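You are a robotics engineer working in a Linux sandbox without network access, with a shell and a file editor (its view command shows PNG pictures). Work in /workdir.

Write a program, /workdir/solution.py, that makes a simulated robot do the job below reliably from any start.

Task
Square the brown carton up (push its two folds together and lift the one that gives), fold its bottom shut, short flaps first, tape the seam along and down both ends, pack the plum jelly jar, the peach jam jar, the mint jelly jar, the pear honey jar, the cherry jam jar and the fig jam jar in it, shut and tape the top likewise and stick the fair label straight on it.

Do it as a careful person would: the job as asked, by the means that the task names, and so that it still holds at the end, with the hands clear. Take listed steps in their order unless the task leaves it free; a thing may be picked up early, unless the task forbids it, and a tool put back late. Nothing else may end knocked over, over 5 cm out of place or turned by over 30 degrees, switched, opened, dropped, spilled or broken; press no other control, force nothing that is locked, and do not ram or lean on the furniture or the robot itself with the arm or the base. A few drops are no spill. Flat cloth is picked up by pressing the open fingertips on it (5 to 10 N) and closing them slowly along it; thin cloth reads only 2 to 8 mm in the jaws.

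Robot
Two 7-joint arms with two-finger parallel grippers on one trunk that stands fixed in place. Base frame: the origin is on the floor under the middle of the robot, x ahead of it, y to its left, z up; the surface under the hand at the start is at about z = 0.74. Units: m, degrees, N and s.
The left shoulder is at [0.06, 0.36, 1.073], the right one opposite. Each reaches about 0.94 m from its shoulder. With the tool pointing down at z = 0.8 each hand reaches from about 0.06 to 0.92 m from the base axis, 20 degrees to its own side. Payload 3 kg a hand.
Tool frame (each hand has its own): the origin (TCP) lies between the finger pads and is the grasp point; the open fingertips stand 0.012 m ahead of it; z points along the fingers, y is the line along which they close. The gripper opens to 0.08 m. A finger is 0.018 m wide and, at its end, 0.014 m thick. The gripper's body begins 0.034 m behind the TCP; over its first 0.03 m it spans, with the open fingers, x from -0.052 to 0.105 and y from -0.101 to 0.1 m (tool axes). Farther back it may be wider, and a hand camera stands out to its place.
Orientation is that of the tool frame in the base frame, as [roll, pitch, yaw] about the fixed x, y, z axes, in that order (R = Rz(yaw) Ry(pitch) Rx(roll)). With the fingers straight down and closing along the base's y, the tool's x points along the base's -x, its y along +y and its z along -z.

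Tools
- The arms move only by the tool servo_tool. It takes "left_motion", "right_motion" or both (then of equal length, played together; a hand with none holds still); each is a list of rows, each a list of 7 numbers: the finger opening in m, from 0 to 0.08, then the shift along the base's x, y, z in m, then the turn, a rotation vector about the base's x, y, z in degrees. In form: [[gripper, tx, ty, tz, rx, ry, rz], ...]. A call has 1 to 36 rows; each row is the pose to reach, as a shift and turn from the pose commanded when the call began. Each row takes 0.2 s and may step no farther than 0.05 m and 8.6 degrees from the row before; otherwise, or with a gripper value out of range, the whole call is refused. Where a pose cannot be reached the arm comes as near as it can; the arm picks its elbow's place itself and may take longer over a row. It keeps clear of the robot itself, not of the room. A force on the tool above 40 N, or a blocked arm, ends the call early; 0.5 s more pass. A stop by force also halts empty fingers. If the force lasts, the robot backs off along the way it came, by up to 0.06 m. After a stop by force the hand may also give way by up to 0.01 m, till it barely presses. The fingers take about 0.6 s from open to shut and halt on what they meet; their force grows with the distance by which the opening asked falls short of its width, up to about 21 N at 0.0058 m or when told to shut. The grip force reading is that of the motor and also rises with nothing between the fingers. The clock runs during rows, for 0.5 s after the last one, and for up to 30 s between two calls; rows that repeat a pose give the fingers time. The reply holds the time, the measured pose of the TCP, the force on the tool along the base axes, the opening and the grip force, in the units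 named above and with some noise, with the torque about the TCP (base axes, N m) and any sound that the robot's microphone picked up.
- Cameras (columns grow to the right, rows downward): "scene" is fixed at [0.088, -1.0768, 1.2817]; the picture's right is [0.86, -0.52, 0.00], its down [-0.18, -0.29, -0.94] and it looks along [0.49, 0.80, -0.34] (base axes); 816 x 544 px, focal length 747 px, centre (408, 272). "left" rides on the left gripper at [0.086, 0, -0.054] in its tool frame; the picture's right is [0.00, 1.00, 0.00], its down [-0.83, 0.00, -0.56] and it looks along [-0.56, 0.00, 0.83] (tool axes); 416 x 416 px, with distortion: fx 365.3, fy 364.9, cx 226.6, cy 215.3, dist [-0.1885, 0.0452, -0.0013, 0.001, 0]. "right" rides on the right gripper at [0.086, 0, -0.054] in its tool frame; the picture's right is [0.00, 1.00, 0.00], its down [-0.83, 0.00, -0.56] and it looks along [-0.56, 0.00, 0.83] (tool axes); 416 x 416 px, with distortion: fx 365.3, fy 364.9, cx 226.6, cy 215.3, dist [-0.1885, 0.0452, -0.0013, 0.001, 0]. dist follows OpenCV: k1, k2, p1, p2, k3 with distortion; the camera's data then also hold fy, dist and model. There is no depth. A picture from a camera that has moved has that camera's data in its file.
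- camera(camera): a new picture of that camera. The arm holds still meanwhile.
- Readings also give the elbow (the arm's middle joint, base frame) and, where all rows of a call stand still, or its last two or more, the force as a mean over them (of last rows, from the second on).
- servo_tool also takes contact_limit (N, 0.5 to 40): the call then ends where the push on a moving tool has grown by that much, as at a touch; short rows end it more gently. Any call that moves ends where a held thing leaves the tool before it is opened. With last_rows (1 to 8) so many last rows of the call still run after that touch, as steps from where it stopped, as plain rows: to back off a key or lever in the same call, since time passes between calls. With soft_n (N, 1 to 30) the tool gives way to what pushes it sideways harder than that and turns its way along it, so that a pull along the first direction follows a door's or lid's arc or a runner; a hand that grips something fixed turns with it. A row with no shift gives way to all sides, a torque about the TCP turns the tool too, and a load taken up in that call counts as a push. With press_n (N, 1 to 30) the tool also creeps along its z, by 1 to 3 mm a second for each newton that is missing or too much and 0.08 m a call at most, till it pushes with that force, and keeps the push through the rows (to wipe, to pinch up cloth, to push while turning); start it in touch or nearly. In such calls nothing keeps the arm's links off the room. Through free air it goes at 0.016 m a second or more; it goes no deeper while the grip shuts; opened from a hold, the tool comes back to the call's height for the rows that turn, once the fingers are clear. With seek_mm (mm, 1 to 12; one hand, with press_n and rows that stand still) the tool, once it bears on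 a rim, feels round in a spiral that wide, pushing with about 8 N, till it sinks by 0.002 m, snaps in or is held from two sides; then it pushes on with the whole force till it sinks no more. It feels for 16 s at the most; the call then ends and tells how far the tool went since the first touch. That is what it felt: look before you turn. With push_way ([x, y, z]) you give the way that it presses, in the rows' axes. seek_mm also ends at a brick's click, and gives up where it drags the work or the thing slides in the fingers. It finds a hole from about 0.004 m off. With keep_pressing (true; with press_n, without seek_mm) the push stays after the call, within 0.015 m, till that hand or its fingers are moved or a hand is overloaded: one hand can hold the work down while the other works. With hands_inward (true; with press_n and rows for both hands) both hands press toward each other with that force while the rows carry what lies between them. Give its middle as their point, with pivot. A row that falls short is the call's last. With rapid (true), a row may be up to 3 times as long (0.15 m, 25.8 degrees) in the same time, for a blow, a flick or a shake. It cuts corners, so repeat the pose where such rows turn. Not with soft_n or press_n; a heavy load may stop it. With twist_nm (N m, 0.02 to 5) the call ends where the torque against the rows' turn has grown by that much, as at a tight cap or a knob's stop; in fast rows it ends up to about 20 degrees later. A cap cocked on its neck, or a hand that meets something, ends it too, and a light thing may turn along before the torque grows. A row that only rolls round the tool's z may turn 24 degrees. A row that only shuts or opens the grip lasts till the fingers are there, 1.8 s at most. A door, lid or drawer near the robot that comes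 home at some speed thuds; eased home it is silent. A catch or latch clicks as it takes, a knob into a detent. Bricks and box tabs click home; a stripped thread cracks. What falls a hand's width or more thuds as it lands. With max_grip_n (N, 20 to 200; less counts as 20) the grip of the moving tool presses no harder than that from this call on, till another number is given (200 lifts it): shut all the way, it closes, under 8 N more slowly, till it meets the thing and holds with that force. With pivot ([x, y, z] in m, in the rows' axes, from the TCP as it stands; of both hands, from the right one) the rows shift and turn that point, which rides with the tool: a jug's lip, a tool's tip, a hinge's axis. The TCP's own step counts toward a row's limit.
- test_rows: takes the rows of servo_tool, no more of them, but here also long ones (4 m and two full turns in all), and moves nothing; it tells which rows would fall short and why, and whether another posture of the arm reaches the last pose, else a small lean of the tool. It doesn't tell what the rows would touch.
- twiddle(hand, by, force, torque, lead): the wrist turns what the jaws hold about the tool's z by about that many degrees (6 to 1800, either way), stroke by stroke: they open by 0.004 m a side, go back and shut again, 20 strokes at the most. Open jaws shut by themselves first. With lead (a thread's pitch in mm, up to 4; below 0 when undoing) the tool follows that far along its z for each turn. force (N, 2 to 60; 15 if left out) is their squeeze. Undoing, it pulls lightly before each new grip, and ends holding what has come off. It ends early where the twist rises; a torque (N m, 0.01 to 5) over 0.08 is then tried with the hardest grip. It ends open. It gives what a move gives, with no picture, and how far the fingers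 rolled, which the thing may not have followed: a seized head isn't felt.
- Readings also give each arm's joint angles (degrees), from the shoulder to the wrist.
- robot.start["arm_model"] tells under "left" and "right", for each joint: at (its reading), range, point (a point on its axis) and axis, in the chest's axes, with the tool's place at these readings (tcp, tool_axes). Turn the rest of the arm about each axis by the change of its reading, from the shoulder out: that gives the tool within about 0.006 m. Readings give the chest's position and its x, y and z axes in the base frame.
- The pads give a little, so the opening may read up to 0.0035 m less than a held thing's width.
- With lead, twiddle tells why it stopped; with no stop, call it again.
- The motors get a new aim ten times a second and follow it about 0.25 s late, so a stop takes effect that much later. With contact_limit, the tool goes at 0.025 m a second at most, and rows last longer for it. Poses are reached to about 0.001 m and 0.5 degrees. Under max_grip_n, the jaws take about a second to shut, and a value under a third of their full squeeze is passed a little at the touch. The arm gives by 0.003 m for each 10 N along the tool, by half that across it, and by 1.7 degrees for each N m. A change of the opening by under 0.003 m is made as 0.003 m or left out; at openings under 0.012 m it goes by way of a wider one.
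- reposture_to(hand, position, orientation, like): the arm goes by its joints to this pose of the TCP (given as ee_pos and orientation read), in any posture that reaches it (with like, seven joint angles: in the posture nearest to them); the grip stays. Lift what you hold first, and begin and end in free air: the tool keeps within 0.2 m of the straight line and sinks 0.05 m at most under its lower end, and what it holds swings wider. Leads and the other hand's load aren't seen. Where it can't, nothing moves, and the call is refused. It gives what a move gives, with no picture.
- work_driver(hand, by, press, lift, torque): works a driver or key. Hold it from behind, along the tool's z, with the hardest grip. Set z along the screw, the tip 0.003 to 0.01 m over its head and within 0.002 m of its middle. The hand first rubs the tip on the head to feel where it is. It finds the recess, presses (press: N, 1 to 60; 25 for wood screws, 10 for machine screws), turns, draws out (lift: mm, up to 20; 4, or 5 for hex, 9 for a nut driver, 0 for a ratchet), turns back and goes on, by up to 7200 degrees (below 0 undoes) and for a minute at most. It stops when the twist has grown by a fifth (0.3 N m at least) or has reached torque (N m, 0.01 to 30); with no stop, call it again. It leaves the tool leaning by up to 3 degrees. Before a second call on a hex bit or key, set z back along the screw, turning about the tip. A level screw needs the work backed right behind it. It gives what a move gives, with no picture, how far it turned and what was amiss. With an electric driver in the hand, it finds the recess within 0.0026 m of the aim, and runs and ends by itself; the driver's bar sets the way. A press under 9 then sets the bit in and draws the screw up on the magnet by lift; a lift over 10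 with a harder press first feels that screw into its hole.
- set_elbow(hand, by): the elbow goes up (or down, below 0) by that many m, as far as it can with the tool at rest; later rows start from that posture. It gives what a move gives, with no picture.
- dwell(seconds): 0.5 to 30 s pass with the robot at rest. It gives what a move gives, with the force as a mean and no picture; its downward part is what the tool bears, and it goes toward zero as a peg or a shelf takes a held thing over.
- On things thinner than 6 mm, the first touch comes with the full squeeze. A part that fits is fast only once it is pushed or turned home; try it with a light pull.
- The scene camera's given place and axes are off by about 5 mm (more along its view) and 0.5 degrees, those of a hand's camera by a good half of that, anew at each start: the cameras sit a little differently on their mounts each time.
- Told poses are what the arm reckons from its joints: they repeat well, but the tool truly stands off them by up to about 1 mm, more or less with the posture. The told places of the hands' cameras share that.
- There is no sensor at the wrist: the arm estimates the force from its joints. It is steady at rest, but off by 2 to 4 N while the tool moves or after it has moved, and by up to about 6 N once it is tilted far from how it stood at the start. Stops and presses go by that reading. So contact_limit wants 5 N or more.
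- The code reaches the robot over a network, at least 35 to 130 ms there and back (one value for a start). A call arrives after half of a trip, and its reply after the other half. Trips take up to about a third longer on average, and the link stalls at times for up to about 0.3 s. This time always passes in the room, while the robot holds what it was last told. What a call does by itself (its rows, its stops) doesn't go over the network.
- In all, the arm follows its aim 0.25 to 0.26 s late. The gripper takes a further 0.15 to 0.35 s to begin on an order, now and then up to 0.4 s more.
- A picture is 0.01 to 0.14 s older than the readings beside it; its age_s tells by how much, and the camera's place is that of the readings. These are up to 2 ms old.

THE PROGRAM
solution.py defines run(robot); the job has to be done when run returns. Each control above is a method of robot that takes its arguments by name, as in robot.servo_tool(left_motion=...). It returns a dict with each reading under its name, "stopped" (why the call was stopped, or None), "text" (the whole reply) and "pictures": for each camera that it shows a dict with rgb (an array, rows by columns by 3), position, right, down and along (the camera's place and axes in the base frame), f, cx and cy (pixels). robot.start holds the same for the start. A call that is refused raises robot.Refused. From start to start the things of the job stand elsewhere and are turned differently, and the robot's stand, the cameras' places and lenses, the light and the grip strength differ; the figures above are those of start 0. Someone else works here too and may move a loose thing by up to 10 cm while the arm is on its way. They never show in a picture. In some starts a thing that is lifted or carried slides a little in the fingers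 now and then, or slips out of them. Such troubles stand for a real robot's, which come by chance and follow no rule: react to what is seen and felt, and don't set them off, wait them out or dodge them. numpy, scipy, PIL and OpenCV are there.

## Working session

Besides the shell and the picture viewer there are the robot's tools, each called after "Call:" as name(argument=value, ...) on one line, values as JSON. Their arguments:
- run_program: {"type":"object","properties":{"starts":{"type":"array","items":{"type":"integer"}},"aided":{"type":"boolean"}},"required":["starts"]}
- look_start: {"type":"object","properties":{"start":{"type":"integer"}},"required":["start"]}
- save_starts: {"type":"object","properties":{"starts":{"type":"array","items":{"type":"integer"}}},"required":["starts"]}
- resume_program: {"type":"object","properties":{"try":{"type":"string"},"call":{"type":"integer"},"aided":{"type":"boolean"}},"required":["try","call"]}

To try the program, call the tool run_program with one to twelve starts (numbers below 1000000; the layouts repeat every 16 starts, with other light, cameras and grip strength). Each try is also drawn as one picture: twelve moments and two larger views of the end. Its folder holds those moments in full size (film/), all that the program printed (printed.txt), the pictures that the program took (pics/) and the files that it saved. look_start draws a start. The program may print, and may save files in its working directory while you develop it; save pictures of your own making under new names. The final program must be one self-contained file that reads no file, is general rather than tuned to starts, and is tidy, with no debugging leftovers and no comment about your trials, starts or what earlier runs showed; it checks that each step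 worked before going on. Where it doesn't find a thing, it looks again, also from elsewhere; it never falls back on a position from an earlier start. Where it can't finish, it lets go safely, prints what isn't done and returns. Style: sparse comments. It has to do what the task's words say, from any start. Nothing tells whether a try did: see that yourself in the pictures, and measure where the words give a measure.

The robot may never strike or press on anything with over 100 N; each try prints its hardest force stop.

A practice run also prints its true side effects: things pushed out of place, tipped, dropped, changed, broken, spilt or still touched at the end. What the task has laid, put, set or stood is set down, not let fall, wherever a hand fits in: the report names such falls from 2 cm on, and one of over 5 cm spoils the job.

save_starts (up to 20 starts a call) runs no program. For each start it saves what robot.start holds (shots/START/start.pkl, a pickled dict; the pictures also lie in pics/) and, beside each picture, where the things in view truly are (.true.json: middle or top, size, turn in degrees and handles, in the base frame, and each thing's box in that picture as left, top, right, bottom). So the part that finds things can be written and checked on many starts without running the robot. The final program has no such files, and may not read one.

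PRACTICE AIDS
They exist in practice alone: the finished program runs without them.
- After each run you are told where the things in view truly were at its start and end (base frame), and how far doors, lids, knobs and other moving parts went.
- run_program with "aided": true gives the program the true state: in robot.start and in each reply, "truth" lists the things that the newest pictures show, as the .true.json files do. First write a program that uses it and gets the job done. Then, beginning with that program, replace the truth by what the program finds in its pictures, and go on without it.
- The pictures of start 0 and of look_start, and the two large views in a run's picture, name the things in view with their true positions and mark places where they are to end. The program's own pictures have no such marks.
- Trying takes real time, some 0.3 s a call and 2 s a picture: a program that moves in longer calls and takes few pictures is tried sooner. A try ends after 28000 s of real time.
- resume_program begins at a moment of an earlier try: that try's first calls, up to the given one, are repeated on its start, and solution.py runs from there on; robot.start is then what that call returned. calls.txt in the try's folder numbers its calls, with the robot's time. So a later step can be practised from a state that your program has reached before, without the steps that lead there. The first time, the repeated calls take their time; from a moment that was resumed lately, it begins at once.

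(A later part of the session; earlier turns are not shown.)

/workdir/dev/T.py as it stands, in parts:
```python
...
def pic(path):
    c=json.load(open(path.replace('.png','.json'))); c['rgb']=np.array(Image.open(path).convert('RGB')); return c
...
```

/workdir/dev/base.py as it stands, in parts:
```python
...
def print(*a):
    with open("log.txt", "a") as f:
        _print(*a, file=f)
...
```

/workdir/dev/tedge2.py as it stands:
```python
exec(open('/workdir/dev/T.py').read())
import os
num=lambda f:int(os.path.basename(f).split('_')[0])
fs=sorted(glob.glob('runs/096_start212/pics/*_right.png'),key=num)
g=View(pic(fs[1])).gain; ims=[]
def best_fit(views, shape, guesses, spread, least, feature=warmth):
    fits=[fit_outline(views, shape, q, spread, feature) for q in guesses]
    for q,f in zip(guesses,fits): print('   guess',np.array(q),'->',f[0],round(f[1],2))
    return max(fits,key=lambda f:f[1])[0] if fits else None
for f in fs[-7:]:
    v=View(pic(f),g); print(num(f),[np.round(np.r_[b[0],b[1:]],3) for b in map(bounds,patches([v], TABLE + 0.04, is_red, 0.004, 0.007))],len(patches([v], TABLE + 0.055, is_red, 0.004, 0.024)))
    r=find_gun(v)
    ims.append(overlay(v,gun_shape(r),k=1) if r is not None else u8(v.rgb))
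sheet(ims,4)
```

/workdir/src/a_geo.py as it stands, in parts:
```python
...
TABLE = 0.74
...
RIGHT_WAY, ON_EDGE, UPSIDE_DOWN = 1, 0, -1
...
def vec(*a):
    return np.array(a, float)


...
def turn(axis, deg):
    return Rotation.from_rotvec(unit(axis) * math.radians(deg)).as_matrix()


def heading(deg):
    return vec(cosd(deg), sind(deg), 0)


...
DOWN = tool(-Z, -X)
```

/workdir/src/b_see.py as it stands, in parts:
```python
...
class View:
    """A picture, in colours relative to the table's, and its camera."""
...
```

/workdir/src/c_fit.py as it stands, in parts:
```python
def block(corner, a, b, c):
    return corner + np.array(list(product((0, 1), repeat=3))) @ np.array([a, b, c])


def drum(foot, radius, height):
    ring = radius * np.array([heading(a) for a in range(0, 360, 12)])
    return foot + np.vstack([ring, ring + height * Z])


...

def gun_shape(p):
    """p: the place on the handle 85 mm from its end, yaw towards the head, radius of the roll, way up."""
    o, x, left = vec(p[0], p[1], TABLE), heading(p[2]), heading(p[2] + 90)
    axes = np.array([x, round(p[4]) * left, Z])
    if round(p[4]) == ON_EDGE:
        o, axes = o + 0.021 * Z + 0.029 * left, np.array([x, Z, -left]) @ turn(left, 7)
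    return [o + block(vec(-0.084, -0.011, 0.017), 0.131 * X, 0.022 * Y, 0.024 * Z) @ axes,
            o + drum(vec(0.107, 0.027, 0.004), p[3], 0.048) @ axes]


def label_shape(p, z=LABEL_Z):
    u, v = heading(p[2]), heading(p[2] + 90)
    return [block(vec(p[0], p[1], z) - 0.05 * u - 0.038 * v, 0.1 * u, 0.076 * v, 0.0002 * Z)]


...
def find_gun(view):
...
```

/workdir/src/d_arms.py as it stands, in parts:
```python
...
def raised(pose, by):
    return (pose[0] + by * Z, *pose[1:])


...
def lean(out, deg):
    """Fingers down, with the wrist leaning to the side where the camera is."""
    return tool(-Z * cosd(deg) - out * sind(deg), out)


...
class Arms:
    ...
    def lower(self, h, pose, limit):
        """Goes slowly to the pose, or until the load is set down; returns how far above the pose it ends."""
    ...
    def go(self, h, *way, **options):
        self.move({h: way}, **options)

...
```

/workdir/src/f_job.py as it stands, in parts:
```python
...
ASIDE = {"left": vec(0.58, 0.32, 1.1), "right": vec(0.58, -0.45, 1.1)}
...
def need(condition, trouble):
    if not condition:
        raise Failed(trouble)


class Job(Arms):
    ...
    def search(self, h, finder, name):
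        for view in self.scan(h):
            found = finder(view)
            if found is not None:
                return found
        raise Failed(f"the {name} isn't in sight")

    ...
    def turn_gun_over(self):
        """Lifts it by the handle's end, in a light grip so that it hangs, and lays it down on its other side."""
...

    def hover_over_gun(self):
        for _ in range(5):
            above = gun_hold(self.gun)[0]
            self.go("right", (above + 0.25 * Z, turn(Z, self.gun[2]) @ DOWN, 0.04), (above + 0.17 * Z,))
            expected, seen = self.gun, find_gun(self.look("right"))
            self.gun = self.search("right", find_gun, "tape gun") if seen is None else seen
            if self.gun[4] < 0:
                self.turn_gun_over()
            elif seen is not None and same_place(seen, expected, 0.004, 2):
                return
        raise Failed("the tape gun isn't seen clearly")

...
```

View /workdir/v/a.png

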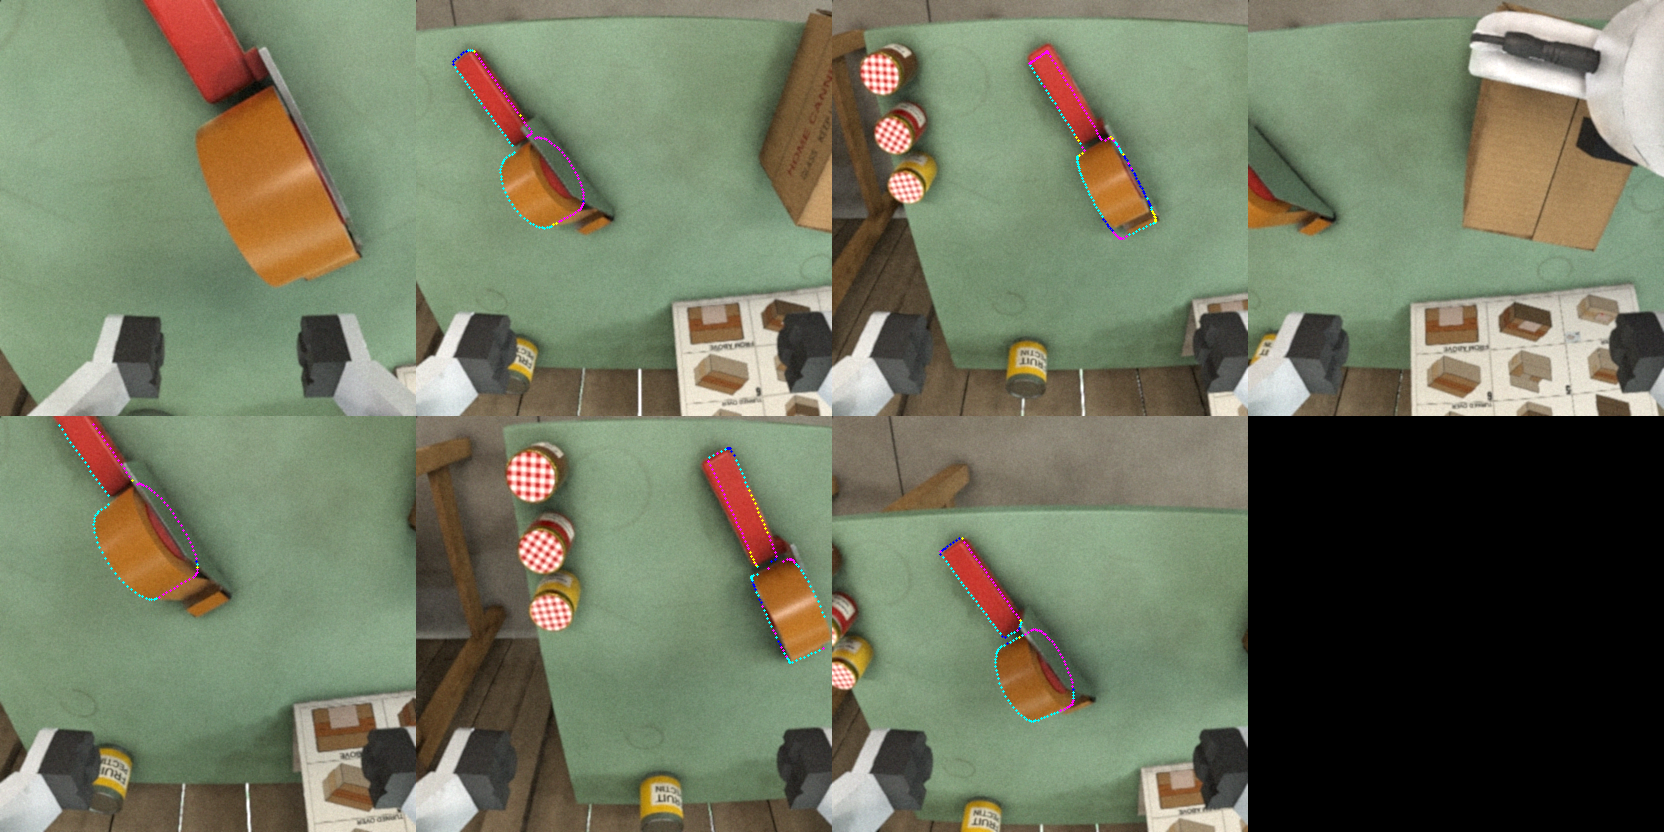

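```bash
cd /workdir && python - <<'E'
p='src/c_fit.py'; s=open(p).read()
a=s.index('def gun_shape(p):'); b=s.index('def label_shape')
s=s[:a]+'''def gun_shape(p):
    """p: the place on the handle 85 mm from its end, yaw towards the head, radius of the roll, way up."""
    o, x, left = vec(p[0], p[1], TABLE), heading(p[2]), heading(p[2] + 90)
    axes, thick = np.array([x, round(p[4]) * left, Z]), 0.024
    if round(p[4]) == ON_EDGE:
        o, axes, thick = o + 0.021 * Z + 0.027 * left, np.array([x, Z, -left]) @ turn(left, 7), 0.029
    return [o + block(vec(-0.084, -0.011, 0.041), 0.131 * X, 0.022 * Y, -thick * Z) @ axes,
            o + drum(vec(0.107, 0.027, 0.004), p[3], 0.048) @ axes]


'''+s[b:]
open(p,'w').write(s)
p='src/f_job.py'; s=open(p).read()
s=s.replace('''    def hover_over_gun(self):
        for _ in range(5):''','''    def tip_gun_over(self):
        """Pushes the top of its roll towards its plate."""
        ahead, left = heading(self.gun[2]), heading(self.gun[2] + 90)
        beside = vec(*self.gun[:2], TABLE + 0.104) + 0.1 * ahead - 0.062 * left, lean(-ahead, 20), 0.02
        self.go("right", raised(beside, 0.1), raised(beside, 0.035))
        need(self.lower("right", beside, 10) < 0.008, "something is in the way")
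        self.go("right", (beside[0] + 0.1 * left,), step=0.004, contact_limit=12)
        self.go("right", raised(self.aim["right"], 0.12), (ASIDE["right"], DOWN))
        self.gun = self.search("right", find_gun, "tape gun")

    def hover_over_gun(self):
        for _ in range(5):''')
s=s.replace('''            if self.gun[4] < 0:
                self.turn_gun_over()
            elif seen''','''            if round(self.gun[4]) == UPSIDE_DOWN:
                self.turn_gun_over()
            elif round(self.gun[4]) == ON_EDGE:
                self.tip_gun_over()
            elif seen''')
open(p,'w').write(s)
E
python dev/tedge2.py | grep guess
cat > dev/tedge3.py <<'E'
exec(open('/workdir/dev/T.py').read())
import os
num=lambda f:int(os.path.basename(f).split('_')[0])
old={}
for f in sorted(glob.glob('/workdir/keep/src_096/[a-c]_*.py')): exec(open(f).read(),old)
n=0
for run in sorted(glob.glob('runs/09[34]_start*'))[int(sys.argv[1])::2]:
    fs=sorted(glob.glob(run+'/pics/*_right.png'),key=num); g=View(pic(fs[1])).gain
    for f in fs[1:]:
        c=pic(f); p=c['position']
        if p[1]>-0.25 or abs(c['along'][1])>0.25 or c['along'][0]<0: continue
        v=View(c,g); a,b=old['find_gun'](v),find_gun(v); n+=1
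        if (a is None)!=(b is None) or (a is not None and np.abs(a-b).max()>1e-3): print(f,np.round(p,2),a,b,flush=True)
print(n,'views')
E
(timeout 400 python dev/tedge3.py 0 & timeout 400 python dev/tedge3.py 1; wait)
```

```text
   guess [ 0.6604 -0.5173 28.6106  0.054   0.    ] -> [ 0.6569 -0.5298 31.9453  0.0547  0.    ] 0.64
   guess [ 0.6615 -0.5236 33.3664  0.054   0.    ] -> [ 0.6635 -0.5269 32.5027  0.0621  0.    ] 0.49
   guess [ 0.6628 -0.52   28.8108  0.054   0.    ] -> [ 0.6561 -0.5312 31.986   0.0537  0.    ] 0.58
   guess [ 0.6617 -0.526  36.0274  0.054   0.    ] -> [ 0.6563 -0.5286 31.0987  0.0555  0.    ] 0.48
   guess [ 0.6579 -0.5183 29.7447  0.054   0.    ] -> [ 0.6542 -0.5304 31.7435  0.0535  0.    ] 0.62
runs/093_start193/pics/004_right.png [ 0.51 -0.35  1.21] [  0.7586  -0.5026 -14.7703   0.0544   1.    ] [  0.7585  -0.5025 -14.7311   0.0544   1.    ]
runs/093_start192/pics/004_right.png [ 0.51 -0.35  1.21] [ 0.6547 -0.5264 -7.6927  0.054   1.    ] [ 0.6545 -0.5264 -7.6884  0.0541  1.    ]
runs/093_start193/pics/009_right.png [ 0.51 -0.35  1.21] [  0.7584  -0.5025 -14.7204   0.0544   1.    ] [  0.7584  -0.5025 -14.6994   0.0544   1.    ]
runs/093_start193/pics/057_right.png [ 0.51 -0.35  1.21] [  0.759   -0.5022 -14.6538   0.0544   1.    ] [  0.759   -0.5021 -14.6649   0.0545   1.    ]
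runs/093_start192/pics/008_right.png [ 0.51 -0.35  1.21] [ 0.6549 -0.5258 -7.7112  0.0542  1.    ] [ 0.6548 -0.5258 -7.7231  0.0542  1.    ]
runs/093_start193/pics/062_right.png [ 0.51 -0.55  1.21] [  0.7586  -0.5027 -14.3905   0.0545   1.    ] [  0.7585  -0.5027 -14.3875   0.0545   1.    ]
runs/093_start192/pics/105_right.png [ 0.42 -0.72  1.18] [ 0.6552 -0.5276 -6.7622  0.0541  1.    ] [ 0.6552 -0.5276 -6.7551  0.0541  1.    ]
runs/093_start193/pics/131_right.png [ 0.42 -0.72  1.18] [  0.7603  -0.5011 -14.1211   0.0548   1.    ] [  0.7605  -0.5011 -14.1125   0.0548   1.    ]
runs/093_start192/pics/216_right.png [ 0.6  -0.52  0.99] [ 0.6551 -0.5243 -7.2734  0.0542  1.    ] [ 0.6552 -0.5244 -7.2835  0.0542  1.    ]
runs/093_start193/pics/241_right.png [ 0.71 -0.49  0.99] [  0.7591  -0.5013 -14.4132   0.0554   1.    ] [  0.7591  -0.5013 -14.3898   0.0553   1.    ]
runs/093_start192/pics/218_right.png [ 0.61 -0.52  0.99] [ 0.6544 -0.5238 -7.4247  0.0541  1.    ] [ 0.6545 -0.5238 -7.4429  0.0541  1.    ]
runs/093_start193/pics/340_right.png [ 0.51 -0.35  1.21] [  0.7596  -0.5034 -14.5683   0.0545   1.    ] [  0.7595  -0.5034 -14.5582   0.0545   1.    ]
runs/093_start192/pics/318_right.png [ 0.51 -0.35  1.21] [ 0.6558 -0.5244 -7.6618  0.0542  1.    ] [ 0.6557 -0.5244 -7.7088  0.0543  1.    ]
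runs/093_start193/pics/344_right.png [ 0.51 -0.55  1.21] [  0.7599  -0.5026 -14.1921   0.0544   1.    ] [  0.76    -0.5026 -14.2101   0.0544   1.    ]
runs/093_start192/pics/323_right.png [ 0.51 -0.55  1.21] [ 0.6565 -0.526  -7.09    0.0539  1.    ] [ 0.6566 -0.5261 -7.106   0.0539  1.    ]
runs/093_start192/pics/433_right.png [ 0.61 -0.52  0.99] [ 0.6546 -0.5231 -7.5855  0.0539  1.    ] [ 0.6548 -0.5231 -7.5939  0.0539  1.    ]
runs/093_start193/pics/454_right.png [ 0.71 -0.49  0.99] [  0.7606  -0.502  -14.2928   0.0554   1.    ] [  0.7606  -0.502  -14.3042   0.0554   1.    ]
runs/093_start195/pics/004_right.png [ 0.51 -0.35  1.21] [ 0.7516 -0.5133 -9.7392  0.0552  1.    ] [ 0.7515 -0.5133 -9.7829  0.0553  1.    ]
runs/093_start194/pics/004_right.png [ 0.51 -0.35  1.21] [ 0.7513 -0.5056  3.5101  0.0545  1.    ] [ 0.7511 -0.5056  3.5162  0.0546  1.    ]
runs/093_start195/pics/008_right.png [ 0.51 -0.35  1.21] [ 0.7507 -0.5126 -9.6638  0.0551  1.    ] [ 0.7504 -0.5125 -9.6992  0.0552  1.    ]
runs/093_start194/pics/009_right.png [ 0.51 -0.35  1.21] [ 0.751  -0.5056  3.5383  0.0546  1.    ] [ 0.751  -0.5056  3.5216  0.0545  1.    ]
runs/093_start195/pics/044_right.png [ 0.51 -0.35  1.21] [ 0.751  -0.5129 -9.7483  0.0552  1.    ] [ 0.751  -0.5129 -9.7471  0.0553  1.    ]
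runs/093_start194/pics/043_right.png [ 0.51 -0.35  1.21] [ 0.7514 -0.5057  3.5304  0.0545  1.    ] [ 0.7514 -0.5057  3.4627  0.0545  1.    ]
runs/093_start195/pics/049_right.png [ 0.51 -0.55  1.21] [ 0.7509 -0.5099 -9.3194  0.0549  1.    ] [ 0.7509 -0.5099 -9.2827  0.0549  1.    ]
runs/093_start194/pics/048_right.png [ 0.51 -0.55  1.21] [ 0.7508 -0.5054  3.9799  0.0544  1.    ] [ 0.7507 -0.5056  3.9955  0.0544  1.    ]
runs/093_start195/pics/070_right.png [ 0.51 -0.35  1.21] [ 0.7484 -0.5112 -9.7803  0.0549  1.    ] [ 0.7484 -0.5112 -9.7748  0.055   1.    ]
runs/093_start195/pics/075_right.png [ 0.51 -0.55  1.21] [ 0.7519 -0.509  -9.2838  0.0551  1.    ] [ 0.7518 -0.509  -9.2968  0.0553  1.    ]
runs/093_start194/pics/131_right.png [ 0.42 -0.72  1.18] [ 0.7506 -0.5042  4.3479  0.0543  1.    ] [ 0.7512 -0.5042  4.3415  0.0544  1.    ]
runs/093_start195/pics/155_right.png [ 0.42 -0.72  1.18] [ 0.7529 -0.5057 -9.1896  0.0552  1.    ] [ 0.7531 -0.5058 -9.2753  0.0552  1.    ]
runs/093_start194/pics/240_right.png [ 0.7  -0.51  0.99] [ 0.7488 -0.5052  4.0374  0.0547  1.    ] [ 0.7488 -0.5052  4.0131  0.0546  1.    ]
runs/093_start194/pics/242_right.png [ 0.69 -0.51  0.99] [ 0.749  -0.505   4.08    0.0547  1.    ] [ 0.749  -0.505   4.0412  0.0548  1.    ]
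runs/093_start195/pics/262_right.png [ 0.7  -0.5   0.99] [ 0.7532 -0.5083 -9.042   0.0569  1.    ] [ 0.7533 -0.5083 -9.066   0.0569  1.    ]
runs/093_start195/pics/287_right.png [ 0.7  -0.5   0.99] [  0.7458  -0.5119 -11.0998   0.0568   1.    ] [  0.7458  -0.5119 -11.1048   0.0568   1.    ]
runs/093_start194/pics/342_right.png [ 0.51 -0.35  1.21] [ 0.7517 -0.5059  3.139   0.0545  1.    ] [ 0.7517 -0.5059  3.1136  0.0546  1.    ]
runs/093_start195/pics/289_right.png [ 0.69 -0.5   0.99] [  0.7476  -0.5117 -11.0125   0.0572   1.    ] [  0.7476  -0.5117 -11.0003   0.0571   1.    ]
runs/093_start194/pics/346_right.png [ 0.51 -0.55  1.21] [ 0.7513 -0.5061  3.6787  0.0543  1.    ] [ 0.7512 -0.5061  3.6403  0.0543  1.    ]
runs/093_start195/pics/391_right.png [ 0.51 -0.55  1.22] [ 0.7518 -0.5087 -9.3156  0.055   1.    ] [ 0.7518 -0.5087 -9.2887  0.0549  1.    ]
runs/093_start194/pics/457_right.png [ 0.7  -0.51  0.99] [ 0.7493 -0.5055  3.5934  0.0548  1.    ] [ 0.7495 -0.5055  3.5871  0.0548  1.    ]
runs/093_start195/pics/418_right.png [ 0.51 -0.35  1.21] [ 0.7507 -0.5112 -9.7463  0.0552  1.    ] [ 0.7507 -0.5112 -9.7529  0.0552  1.    ]
runs/093_start195/pics/422_right.png [ 0.51 -0.55  1.21] [ 0.7517 -0.5104 -9.4083  0.0549  1.    ] [ 0.7518 -0.5104 -9.3954  0.0548  1.    ]
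runs/093_start194/pics/483_right.png [ 0.51 -0.35  1.21] [ 0.7314 -0.5745  9.5035  0.0545  1.    ] [ 0.7314 -0.5746  9.477   0.0546  1.    ]
runs/093_start194/pics/485_right.png [ 0.68 -0.59  0.99] [ 0.7292 -0.5737 10.1928  0.0548  1.    ] [ 0.7293 -0.5736 10.1985  0.0548  1.    ]
runs/093_start196/pics/004_right.png [ 0.51 -0.35  1.21] [ 0.6891 -0.5121  0.1216  0.0545  1.    ] [ 0.6891 -0.5121  0.1344  0.0545  1.    ]
runs/093_start195/pics/543_right.png [ 0.7  -0.5   0.99] [ 0.7536 -0.5084 -9.1453  0.0568  1.    ] [ 0.7537 -0.5084 -9.1592  0.0568  1.    ]
runs/093_start197/pics/004_right.png [ 0.51 -0.35  1.21] [ 0.7663 -0.5095 -2.1011  0.0543  1.    ] [ 0.7662 -0.5095 -2.1241  0.0544  1.    ]
runs/093_start196/pics/058_right.png [ 0.51 -0.35  1.21] [ 0.6892 -0.5116  0.1571  0.0546  1.    ] [ 0.6892 -0.5115  0.1636  0.0546  1.    ]
runs/093_start197/pics/009_right.png [ 0.51 -0.35  1.22] [ 0.7666 -0.5097 -2.127   0.0544  1.    ] [ 0.7665 -0.5097 -2.1447  0.0544  1.    ]
runs/093_start196/pics/063_right.png [ 0.51 -0.55  1.21] [ 0.6901 -0.5113  0.611   0.0544  1.    ] [ 0.6901 -0.5113  0.6057  0.0544  1.    ]
runs/093_start196/pics/130_right.png [ 0.42 -0.72  1.18] [ 0.6917 -0.511   1.0049  0.0546  1.    ] [ 0.6916 -0.511   0.9793  0.0546  1.    ]
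runs/093_start197/pics/106_right.png [ 0.42 -0.72  1.18] [ 0.7685 -0.5071 -1.5711  0.0545  1.    ] [ 0.7687 -0.5071 -1.5618  0.0546  1.    ]
runs/093_start196/pics/352_right.png [ 0.51 -0.35  1.21] [ 0.6896 -0.513   0.2912  0.0545  1.    ] [ 0.6896 -0.513   0.295   0.0545  1.    ]
runs/093_start197/pics/330_right.png [ 0.51 -0.35  1.21] [ 0.7673 -0.5084 -2.2076  0.0544  1.    ] [ 0.7673 -0.5085 -2.2339  0.0544  1.    ]
runs/093_start196/pics/356_right.png [ 0.51 -0.55  1.21] [ 0.6896 -0.5132  0.7276  0.0544  1.    ] [ 0.6896 -0.5132  0.7449  0.0545  1.    ]
runs/093_start197/pics/334_right.png [ 0.51 -0.55  1.21] [ 0.7677 -0.5078 -1.7502  0.0543  1.    ] [ 0.7676 -0.5078 -1.7467  0.0543  1.    ]
runs/093_start196/pics/466_right.png [ 0.64 -0.51  0.99] [ 0.6897 -0.5121  0.7159  0.0549  1.    ] [ 0.6897 -0.5121  0.7105  0.055   1.    ]
runs/093_start197/pics/444_right.png [ 0.71 -0.5   0.99] [ 0.7695 -0.5074 -1.7937  0.0555  1.    ] [ 0.7696 -0.5074 -1.7809  0.0555  1.    ]
runs/093_start198/pics/004_right.png [ 0.51 -0.35  1.21] [ 0.7553 -0.5275 -3.9146  0.0545  1.    ] [ 0.7553 -0.5275 -3.8864  0.0545  1.    ]
runs/093_start199/pics/004_right.png [ 0.51 -0.35  1.22] [ 0.7752 -0.543  16.299   0.0542  1.    ] [ 0.7751 -0.543  16.2812  0.0541  1.    ]
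runs/093_start198/pics/009_right.png [ 0.51 -0.35  1.21] [ 0.7553 -0.5275 -3.8958  0.0545  1.    ] [ 0.7554 -0.5275 -3.8898  0.0545  1.    ]
runs/093_start199/pics/008_right.png [ 0.51 -0.35  1.22] [ 0.776  -0.5429 16.33    0.0542  1.    ] [ 0.776  -0.5429 16.3246  0.0542  1.    ]
runs/093_start198/pics/106_right.png [ 0.42 -0.72  1.18] [ 0.755  -0.5263 -3.0655  0.0544  1.    ] [ 0.7553 -0.5263 -3.0346  0.0546  1.    ]
runs/093_start198/pics/216_right.png [ 0.7  -0.52  0.99] [ 0.7525 -0.5258 -3.5033  0.0547  1.    ] [ 0.7525 -0.5258 -3.5084  0.0546  1.    ]
runs/093_start198/pics/218_right.png [ 0.7  -0.52  0.99] [ 0.7533 -0.5257 -3.4938  0.0547  1.    ] [ 0.7533 -0.5257 -3.4904  0.0547  1.    ]
runs/093_start199/pics/216_right.png [ 0.72 -0.56  0.99] [ 0.7776 -0.543  16.7372  0.0544  1.    ] [ 0.7775 -0.5431 16.7209  0.0544  1.    ]
runs/093_start199/pics/317_right.png [ 0.51 -0.35  1.21] [ 0.776  -0.5421 16.0905  0.0541  1.    ] [ 0.7758 -0.5421 16.0944  0.054   1.    ]
runs/093_start198/pics/318_right.png [ 0.51 -0.35  1.22] [ 0.7564 -0.5258 -3.8107  0.0546  1.    ] [ 0.7565 -0.5258 -3.7867  0.0545  1.    ]
runs/093_start199/pics/322_right.png [ 0.51 -0.55  1.21] [ 0.7781 -0.5414 16.2939  0.0542  1.    ] [ 0.7781 -0.5414 16.3335  0.0542  1.    ]
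runs/093_start198/pics/322_right.png [ 0.51 -0.55  1.22] [ 0.7562 -0.5254 -3.3269  0.0545  1.    ] [ 0.7562 -0.5254 -3.3009  0.0545  1.    ]
runs/093_start199/pics/432_right.png [ 0.73 -0.56  0.99] [ 0.7775 -0.5427 16.5025  0.0544  1.    ] [ 0.7774 -0.5427 16.4653  0.0544  1.    ]
runs/093_start198/pics/432_right.png [ 0.7  -0.52  0.99] [ 0.7547 -0.5243 -3.3749  0.0548  1.    ] [ 0.7548 -0.5243 -3.3793  0.0548  1.    ]
runs/093_start201/pics/004_right.png [ 0.51 -0.35  1.21] [ 0.7003 -0.493  -0.4942  0.0542  1.    ] [ 0.7003 -0.493  -0.4887  0.0542  1.    ]
runs/093_start201/pics/008_right.png [ 0.51 -0.35  1.21] [ 0.7003 -0.4929 -0.4907  0.0542  1.    ] [ 0.7003 -0.4929 -0.4856  0.0542  1.    ]
runs/093_start200/pics/008_right.png [ 0.51 -0.35  1.21] [  0.6778  -0.5259 -16.0934   0.0544   1.    ] [  0.6777  -0.5259 -16.1126   0.0544   1.    ]
runs/093_start201/pics/106_right.png [ 0.42 -0.72  1.18] [ 0.7022 -0.4938  0.1949  0.0544  1.    ] [ 0.7022 -0.4938  0.1875  0.0544  1.    ]
runs/093_start200/pics/105_right.png [ 0.42 -0.72  1.18] [  0.6765  -0.5249 -15.3548   0.0545   1.    ] [  0.6765  -0.5249 -15.3313   0.0545   1.    ]
runs/093_start201/pics/217_right.png [ 0.65 -0.49  0.99] [ 0.7019 -0.493  -0.1414  0.0546  1.    ] [ 0.7019 -0.493  -0.1538  0.0546  1.    ]
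runs/093_start200/pics/216_right.png [ 0.63 -0.51  0.99] [  0.6755  -0.5243 -15.7695   0.0547   1.    ] [  0.6756  -0.5243 -15.7809   0.0547   1.    ]
runs/093_start201/pics/317_right.png [ 0.51 -0.35  1.22] [ 0.7011 -0.4927 -0.6211  0.0542  1.    ] [ 0.7011 -0.4927 -0.6437  0.0542  1.    ]
runs/093_start200/pics/218_right.png [ 0.63 -0.51  0.99] [  0.6758  -0.5245 -15.773    0.0548   1.    ] [  0.6757  -0.5245 -15.8005   0.0548   1.    ]
runs/093_start201/pics/321_right.png [ 0.51 -0.55  1.22] [ 0.7018 -0.4936  0.0223  0.054   1.    ] [ 0.7018 -0.4936  0.0254  0.054   1.    ]
runs/093_start200/pics/246_right.png [ 0.51 -0.35  1.21] [  0.6765  -0.4587 -16.7251   0.0544   1.    ] [  0.6765  -0.4587 -16.7306   0.0543   1.    ]
runs/093_start200/pics/248_right.png [ 0.63 -0.44  0.99] [  0.6745  -0.4575 -16.4931   0.0547   1.    ] [  0.6746  -0.4575 -16.532    0.0547   1.    ]
runs/093_start201/pics/432_right.png [ 0.65 -0.49  0.99] [ 0.7022 -0.4929 -0.319   0.0545  1.    ] [ 0.7021 -0.4929 -0.3131  0.0545  1.    ]
runs/093_start200/pics/345_right.png [ 0.51 -0.35  1.21] [  0.6783  -0.5254 -15.9199   0.0543   1.    ] [  0.6782  -0.5254 -15.9156   0.0544   1.    ]
runs/094_start208/pics/004_right.png [ 0.51 -0.35  1.21] [ 0.6576 -0.5241 -7.1362  0.0548  1.    ] [ 0.6574 -0.5241 -7.1161  0.0549  1.    ]
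runs/093_start200/pics/349_right.png [ 0.51 -0.55  1.22] [  0.6772  -0.5254 -15.2618   0.0543   1.    ] [  0.6771  -0.5254 -15.2867   0.0543   1.    ]
runs/094_start208/pics/009_right.png [ 0.51 -0.35  1.21] [ 0.6576 -0.5243 -7.118   0.0548  1.    ] [ 0.6574 -0.5243 -7.1279  0.0549  1.    ]
runs/093_start200/pics/459_right.png [ 0.63 -0.51  0.99] [  0.6759  -0.5242 -15.5958   0.0547   1.    ] [  0.6759  -0.5243 -15.6363   0.0547   1.    ]
runs/094_start208/pics/106_right.png [ 0.42 -0.72  1.18] [ 0.6594 -0.5202 -6.5326  0.0551  1.    ] [ 0.6594 -0.5202 -6.5362  0.0552  1.    ]
runs/094_start202/pics/004_right.png [ 0.51 -0.35  1.21] [ 0.6962 -0.489  -0.2037  0.054   1.    ] [ 0.6962 -0.489  -0.2048  0.054   1.    ]
runs/094_start202/pics/008_right.png [ 0.51 -0.35  1.21] [ 0.6966 -0.4892 -0.1894  0.0541  1.    ] [ 0.6966 -0.4892 -0.192   0.054   1.    ]
runs/094_start208/pics/217_right.png [ 0.6  -0.52  0.99] [ 0.6596 -0.5223 -6.5385  0.0557  1.    ] [ 0.6596 -0.5223 -6.5825  0.0557  1.    ]
runs/094_start208/pics/318_right.png [ 0.51 -0.35  1.21] [ 0.6587 -0.5248 -6.9419  0.0548  1.    ] [ 0.6586 -0.5248 -6.9572  0.0548  1.    ]
runs/094_start208/pics/322_right.png [ 0.51 -0.55  1.21] [ 0.6589 -0.5235 -6.5266  0.0548  1.    ] [ 0.659  -0.5236 -6.5508  0.0549  1.    ]
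runs/094_start202/pics/105_right.png [ 0.42 -0.72  1.18] [ 0.6969 -0.4888  0.4107  0.0543  1.    ] [ 0.6968 -0.4888  0.4685  0.0544  1.    ]
runs/094_start202/pics/215_right.png [ 0.64 -0.49  0.99] [ 0.6975 -0.49    0.1377  0.0546  1.    ] [ 0.6975 -0.49    0.1434  0.0546  1.    ]
runs/094_start208/pics/432_right.png [ 0.6  -0.52  0.99] [ 0.6609 -0.5231 -6.471   0.0557  1.    ] [ 0.6607 -0.5231 -6.46    0.0558  1.    ]
runs/094_start202/pics/217_right.png [ 0.65 -0.49  0.99] [ 0.6976 -0.4899  0.1551  0.0546  1.    ] [ 0.6976 -0.4899  0.1571  0.0546  1.    ]
runs/094_start210/pics/004_right.png [ 0.51 -0.35  1.21] [ 0.7499 -0.5052  3.5696  0.0547  1.    ] [ 0.75   -0.5052  3.5488  0.0546  1.    ]
runs/094_start210/pics/008_right.png [ 0.51 -0.35  1.21] [ 0.7498 -0.5053  3.5902  0.0547  1.    ] [ 0.7497 -0.5053  3.5593  0.0547  1.    ]
runs/094_start202/pics/322_right.png [ 0.51 -0.55  1.22] [ 0.6976 -0.4889  0.4463  0.0541  1.    ] [ 0.6976 -0.4889  0.4544  0.0541  1.    ]
runs/094_start210/pics/105_right.png [ 0.42 -0.72  1.18] [ 0.7515 -0.5028  4.2912  0.0547  1.    ] [ 0.7517 -0.5028  4.2003  0.0547  1.    ]
runs/094_start209/pics/004_right.png [ 0.51 -0.35  1.21] [  0.7595  -0.498  -15.       0.0535   1.    ] [  0.7594  -0.4979 -15.0234   0.0535   1.    ]
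runs/094_start210/pics/215_right.png [ 0.7  -0.51  0.99] [ 0.7503 -0.5042  4.0792  0.0553  1.    ] [ 0.7502 -0.5042  4.033   0.0554  1.    ]
runs/094_start209/pics/009_right.png [ 0.51 -0.35  1.21] [  0.7599  -0.4974 -15.0151   0.0534   1.    ] [  0.7598  -0.4974 -15.0265   0.0535   1.    ]
runs/094_start210/pics/314_right.png [ 0.51 -0.35  1.21] [ 0.7496 -0.505   3.3238  0.0545  1.    ] [ 0.7496 -0.505   3.3077  0.0544  1.    ]
runs/094_start209/pics/030_right.png [ 0.51 -0.35  1.21] [  0.76    -0.4964 -14.9772   0.0534   1.    ] [  0.7598  -0.4964 -14.9556   0.0534   1.    ]
runs/094_start210/pics/318_right.png [ 0.51 -0.55  1.21] [ 0.7495 -0.5047  3.7616  0.0545  1.    ] [ 0.7496 -0.5047  3.6748  0.0545  1.    ]
runs/094_start209/pics/050_right.png [ 0.51 -0.35  1.21] [  0.7593  -0.4967 -14.9672   0.0534   1.    ] [  0.7593  -0.4966 -15.0052   0.0535   1.    ]
runs/094_start209/pics/069_right.png [ 0.51 -0.35  1.21] [  0.7593  -0.4963 -14.9789   0.0534   1.    ] [  0.7592  -0.4962 -14.9342   0.0534   1.    ]
runs/094_start210/pics/428_right.png [ 0.7  -0.51  0.99] [ 0.7508 -0.504   3.9216  0.0554  1.    ] [ 0.7509 -0.504   3.9073  0.0555  1.    ]
runs/094_start209/pics/144_right.png [ 0.51 -0.35  1.21] [  0.7599  -0.4975 -14.9585   0.0535   1.    ] [  0.7598  -0.4974 -14.9553   0.0535   1.    ]
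runs/094_start212/pics/004_right.png [ 0.51 -0.35  1.21] [ 0.6897 -0.5102  0.4674  0.0543  1.    ] [ 0.6897 -0.5102  0.4474  0.0543  1.    ]
runs/094_start209/pics/149_right.png [ 0.52 -0.55  1.22] [  0.7598  -0.5    -14.6004   0.0534   1.    ] [  0.7598  -0.5    -14.5994   0.0534   1.    ]
runs/094_start212/pics/009_right.png [ 0.51 -0.35  1.21] [ 0.6894 -0.5101  0.5023  0.0545  1.    ] [ 0.6893 -0.5102  0.4945  0.0545  1.    ]
runs/094_start209/pics/187_right.png [ 0.42 -0.72  1.18] [  0.7594  -0.5031 -14.2622   0.0542   1.    ] [  0.7593  -0.5031 -14.2863   0.0542   1.    ]
runs/094_start212/pics/067_right.png [ 0.51 -0.35  1.21] [ 0.69   -0.5098  0.4789  0.0545  1.    ] [ 0.6901 -0.5098  0.486   0.0545  1.    ]
runs/094_start212/pics/072_right.png [ 0.51 -0.55  1.21] [ 0.6887 -0.5104  0.9828  0.0544  1.    ] [ 0.6887 -0.5104  1.0112  0.0544  1.    ]
runs/094_start209/pics/292_right.png [ 0.71 -0.48  0.99] [  0.7607  -0.4979 -15.0866   0.0532   1.    ] [  0.7608  -0.4979 -15.063    0.0532   1.    ]
runs/094_start212/pics/074_right.png [ 0.55 -0.43  0.92] [ 0.689  -0.5108  0.5194  0.0548  1.    ] [ 0.689  -0.5108  0.5564  0.0548  1.    ]
runs/094_start209/pics/390_right.png [ 0.51 -0.35  1.21] [  0.7596  -0.4957 -14.6301   0.0534   1.    ] [  0.7596  -0.4957 -14.6328   0.0534   1.    ]
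runs/094_start209/pics/395_right.png [ 0.51 -0.55  1.22] [  0.7603  -0.5005 -14.317    0.0534   1.    ] [  0.7601  -0.5005 -14.3199   0.0534   1.    ]
runs/094_start212/pics/127_right.png [ 0.42 -0.72  1.18] [ 0.6889 -0.5096  1.2802  0.0545  1.    ] [ 0.6889 -0.5096  1.2459  0.0545  1.    ]
runs/094_start212/pics/237_right.png [ 0.64 -0.51  0.99] [ 0.6893 -0.5109  0.9513  0.0546  1.    ] [ 0.6892 -0.5109  0.8718  0.0548  1.    ]
runs/094_start209/pics/504_right.png [ 0.71 -0.48  0.99] [  0.7606  -0.4977 -14.8111   0.0532   1.    ] [  0.7607  -0.4977 -14.7697   0.0531   1.    ]
runs/094_start212/pics/335_right.png [ 0.51 -0.35  1.21] [ 0.6898 -0.5105  0.8957  0.0542  1.    ] [ 0.6898 -0.5105  0.9204  0.0542  1.    ]
runs/094_start211/pics/004_right.png [ 0.51 -0.35  1.21] [  0.7466  -0.5108 -10.0909   0.0535   1.    ] [  0.7467  -0.5108 -10.1251   0.0535   1.    ]
runs/094_start211/pics/008_right.png [ 0.51 -0.35  1.21] [  0.7471  -0.5106 -10.0997   0.0536   1.    ] [  0.7471  -0.5106 -10.0969   0.0535   1.    ]
runs/094_start212/pics/340_right.png [ 0.51 -0.55  1.21] [ 0.689  -0.511   1.4716  0.0543  1.    ] [ 0.6892 -0.5111  1.4324  0.0544  1.    ]
runs/094_start212/pics/450_right.png [ 0.64 -0.51  0.99] [ 0.6889 -0.5114  1.3876  0.0545  1.    ] [ 0.6888 -0.5113  1.2593  0.0547  1.    ]
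runs/094_start211/pics/105_right.png [ 0.42 -0.72  1.18] [ 0.7484 -0.5159 -9.5299  0.0541  1.    ] [ 0.7471 -0.5157 -9.5741  0.0535  1.    ]
runs/094_start212/pics/477_right.png [ 0.52 -0.35  1.21] [ 0.6263 -0.5727 63.7252  0.0539 -1.    ] [ 0.6263 -0.5726 63.7321  0.0539 -1.    ]
runs/094_start211/pics/215_right.png [ 0.69 -0.5   0.99] [  0.749   -0.5103 -10.1422   0.0531   1.    ] [  0.749   -0.5103 -10.1284   0.0531   1.    ]
runs/094_start211/pics/315_right.png [ 0.51 -0.35  1.21] [ 0.7483 -0.5111 -9.9772  0.0535  1.    ] [ 0.7483 -0.5111 -9.9843  0.0536  1.    ]
runs/094_start211/pics/319_right.png [ 0.51 -0.55  1.21] [ 0.7487 -0.5142 -9.5442  0.0532  1.    ] [ 0.7486 -0.5142 -9.6196  0.0534  1.    ]
runs/094_start211/pics/430_right.png [ 0.7  -0.5   0.99] [ 0.75   -0.5109 -9.9648  0.0531  1.    ] [ 0.75   -0.5111 -9.8584  0.0531  1.    ]
runs/094_start211/pics/476_right.png [ 0.7  -0.5   0.99] [  0.7523  -0.5118 -10.5038   0.0533   1.    ] [  0.7523  -0.5118 -10.4739   0.0533   1.    ]
runs/094_start211/pics/542_right.png [ 0.7  -0.5   0.99] [  0.7538  -0.5128 -10.6912   0.0534   1.    ] [  0.7537  -0.5128 -10.7208   0.0535   1.    ]
runs/094_start211/pics/588_right.png [ 0.7  -0.5   0.99] [  0.7562  -0.5135 -11.0552   0.0534   1.    ] [  0.7562  -0.5136 -11.0853   0.0534   1.    ]
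runs/094_start211/pics/635_right.png [ 0.7  -0.5   0.99] [  0.7541  -0.5121 -10.7627   0.0534   1.    ] [  0.754   -0.5121 -10.7577   0.0534   1.    ]
runs/094_start211/pics/698_right.png [ 0.7  -0.5   0.99] [  0.7557  -0.5119 -10.7912   0.0534   1.    ] [  0.7558  -0.512  -10.8042   0.0534   1.    ]
runs/094_start211/pics/745_right.png [ 0.7  -0.5   0.99] [  0.7558  -0.5122 -11.0856   0.0534   1.    ] [  0.7557  -0.5122 -11.1029   0.0534   1.    ]
runs/094_start211/pics/791_right.png [ 0.7  -0.5   0.99] [  0.758   -0.5133 -11.4138   0.0533   1.    ] [  0.758   -0.5133 -11.4051   0.0533   1.    ]
runs/094_start211/pics/837_right.png [ 0.7  -0.5   0.99] [  0.7565  -0.5131 -11.0579   0.0533   1.    ] [  0.7564  -0.5131 -11.064    0.0533   1.    ]
runs/094_start214/pics/004_right.png [ 0.51 -0.35  1.21] [ 0.7558 -0.5289 -3.6279  0.0543  1.    ] [ 0.7557 -0.5289 -3.6171  0.0543  1.    ]
runs/094_start213/pics/004_right.png [ 0.51 -0.35  1.21] [ 0.7627 -0.5095 -2.2059  0.0542  1.    ] [ 0.7626 -0.5095 -2.2268  0.0541  1.    ]
runs/094_start214/pics/009_right.png [ 0.51 -0.35  1.21] [ 0.7556 -0.5288 -3.6905  0.0542  1.    ] [ 0.7557 -0.5288 -3.6787  0.0542  1.    ]
runs/094_start213/pics/008_right.png [ 0.51 -0.35  1.21] [ 0.7631 -0.5094 -2.2067  0.0542  1.    ] [ 0.7629 -0.5094 -2.2001  0.0542  1.    ]
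runs/094_start214/pics/106_right.png [ 0.42 -0.72  1.18] [ 0.7525 -0.5294 -3.0967  0.0541  1.    ] [ 0.7527 -0.5294 -3.1785  0.0545  1.    ]
runs/094_start214/pics/228_right.png [ 0.7  -0.52  0.99] [ 0.7537 -0.5285 -3.43    0.0542  1.    ] [ 0.7538 -0.5285 -3.4536  0.0542  1.    ]
runs/094_start213/pics/216_right.png [ 0.71 -0.51  0.99] [ 0.7647 -0.5086 -1.9091  0.0548  1.    ] [ 0.7647 -0.5086 -1.8826  0.0547  1.    ]
runs/094_start214/pics/230_right.png [ 0.7  -0.52  0.99] [ 0.7542 -0.5283 -3.422   0.0543  1.    ] [ 0.7544 -0.5283 -3.4784  0.0544  1.    ]
runs/094_start213/pics/315_right.png [ 0.51 -0.35  1.21] [ 0.7637 -0.5084 -2.222   0.0541  1.    ] [ 0.7637 -0.5084 -2.2231  0.0541  1.    ]
runs/094_start213/pics/319_right.png [ 0.51 -0.55  1.22] [ 0.7639 -0.5085 -1.801   0.0541  1.    ] [ 0.7638 -0.5085 -1.8124  0.0541  1.    ]
runs/094_start214/pics/331_right.png [ 0.51 -0.35  1.21] [ 0.7572 -0.5294 -3.6031  0.0543  1.    ] [ 0.7572 -0.5294 -3.5698  0.0543  1.    ]
runs/094_start214/pics/335_right.png [ 0.51 -0.55  1.21] [ 0.7556 -0.5293 -3.2239  0.054   1.    ] [ 0.7558 -0.5294 -3.3081  0.0541  1.    ]
runs/094_start214/pics/369_right.png [ 0.51 -0.35  1.22] [ 0.7575 -0.5289 -3.5137  0.0543  1.    ] [ 0.7576 -0.5289 -3.5057  0.0543  1.    ]
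runs/094_start213/pics/429_right.png [ 0.71 -0.51  0.99] [ 0.7655 -0.5077 -1.9731  0.0548  1.    ] [ 0.7655 -0.5077 -1.9424  0.0547  1.    ]
runs/094_start214/pics/374_right.png [ 0.51 -0.55  1.22] [ 0.7555 -0.5302 -3.0908  0.054   1.    ] [ 0.7554 -0.5301 -3.0573  0.0538  1.    ]
runs/094_start215/pics/005_right.png [ 0.51 -0.35  1.22] [ 0.7779 -0.5403 16.6185  0.0539  1.    ] [ 0.7779 -0.5403 16.5834  0.0539  1.    ]
runs/094_start215/pics/009_right.png [ 0.51 -0.35  1.21] [ 0.778  -0.5397 16.6674  0.054   1.    ] [ 0.7779 -0.5397 16.647   0.054   1.    ]
runs/094_start215/pics/058_right.png [ 0.51 -0.35  1.21] [ 0.778  -0.5387 16.6358  0.0538  1.    ] [ 0.7779 -0.5387 16.6182  0.0538  1.    ]
runs/094_start214/pics/483_right.png [ 0.7  -0.52  0.99] [ 0.7554 -0.5284 -3.3483  0.0542  1.    ] [ 0.7554 -0.5284 -3.3878  0.0542  1.    ]
runs/094_start215/pics/063_right.png [ 0.51 -0.55  1.21] [ 0.7772 -0.5397 16.6659  0.0538  1.    ] [ 0.7772 -0.5397 16.7139  0.0538  1.    ]
runs/094_start216/pics/004_right.png [ 0.51 -0.35  1.21] [  0.6797  -0.5213 -16.3907   0.0547   1.    ] [  0.6797  -0.5212 -16.4026   0.0547   1.    ]
runs/094_start215/pics/096_right.png [ 0.51 -0.35  1.22] [ 0.7779 -0.5389 16.6893  0.0539  1.    ] [ 0.7778 -0.539  16.6849  0.0539  1.    ]
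runs/094_start216/pics/008_right.png [ 0.51 -0.35  1.21] [  0.6797  -0.5212 -16.4096   0.0546   1.    ] [  0.6797  -0.5212 -16.3999   0.0547   1.    ]
runs/094_start215/pics/100_right.png [ 0.51 -0.55  1.21] [ 0.7771 -0.5412 16.5698  0.0538  1.    ] [ 0.7771 -0.5412 16.5903  0.0537  1.    ]
runs/094_start216/pics/072_right.png [ 0.51 -0.35  1.21] [  0.6798  -0.5214 -16.4028   0.0547   1.    ] [  0.6799  -0.5214 -16.4065   0.0546   1.    ]
runs/094_start216/pics/077_right.png [ 0.51 -0.55  1.22] [  0.6808  -0.52   -15.8458   0.0547   1.    ] [  0.6809  -0.52   -15.862    0.0547   1.    ]
runs/094_start215/pics/148_right.png [ 0.51 -0.35  1.21] [ 0.7782 -0.5399 16.6383  0.0538  1.    ] [ 0.7781 -0.5399 16.6531  0.0538  1.    ]
runs/094_start215/pics/152_right.png [ 0.51 -0.55  1.21] [ 0.7768 -0.541  16.6013  0.0536  1.    ] [ 0.7766 -0.5411 16.6311  0.0537  1.    ]
runs/094_start216/pics/132_right.png [ 0.42 -0.72  1.18] [  0.6831  -0.5186 -15.5726   0.0553   1.    ] [  0.6831  -0.5185 -15.469    0.055    1.    ]
runs/094_start216/pics/241_right.png [ 0.63 -0.51  0.99] [  0.6807  -0.5208 -15.9011   0.0556   1.    ] [  0.6807  -0.5208 -15.9349   0.0556   1.    ]
runs/094_start215/pics/296_right.png [ 0.73 -0.56  0.99] [ 0.7767 -0.5416 16.8617  0.0538  1.    ] [ 0.777  -0.5419 17.0256  0.0538  1.    ]
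runs/094_start216/pics/340_right.png [ 0.51 -0.35  1.22] [  0.6807  -0.5207 -16.5238   0.0547   1.    ] [  0.6808  -0.5207 -16.5505   0.0547   1.    ]
runs/094_start215/pics/393_right.png [ 0.51 -0.35  1.21] [ 0.7791 -0.5388 16.7885  0.054   1.    ] [ 0.7791 -0.5388 16.76    0.0539  1.    ]
runs/094_start216/pics/344_right.png [ 0.51 -0.55  1.22] [  0.6821  -0.5202 -15.9286   0.0546   1.    ] [  0.6823  -0.5202 -15.8811   0.0546   1.    ]
runs/094_start215/pics/398_right.png [ 0.51 -0.55  1.21] [ 0.7779 -0.54   16.7378  0.0536  1.    ] [ 0.7779 -0.54   16.7695  0.0536  1.    ]
runs/094_start215/pics/436_right.png [ 0.51 -0.35  1.21] [ 0.7791 -0.5388 16.7765  0.054   1.    ] [ 0.779  -0.5389 16.7709  0.0539  1.    ]
runs/094_start216/pics/407_right.png [ 0.51 -0.35  1.21] [  0.6807  -0.5208 -16.5862   0.0546   1.    ] [  0.6807  -0.5208 -16.6148   0.0546   1.    ]
runs/094_start216/pics/411_right.png [ 0.51 -0.55  1.21] [  0.6822  -0.5196 -15.9869   0.0547   1.    ] [  0.6822  -0.5196 -15.9787   0.0547   1.    ]
runs/094_start215/pics/549_right.png [ 0.73 -0.56  0.99] [ 0.7794 -0.5405 17.2987  0.0541  1.    ] [ 0.7794 -0.5405 17.2593  0.0542  1.    ]
177 views
runs/094_start216/pics/494_right.png [ 0.63 -0.5   0.99] [  0.6819  -0.5202 -16.0837   0.0556   1.    ] [  0.6819  -0.5202 -16.0532   0.0555   1.    ]
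183 views
```

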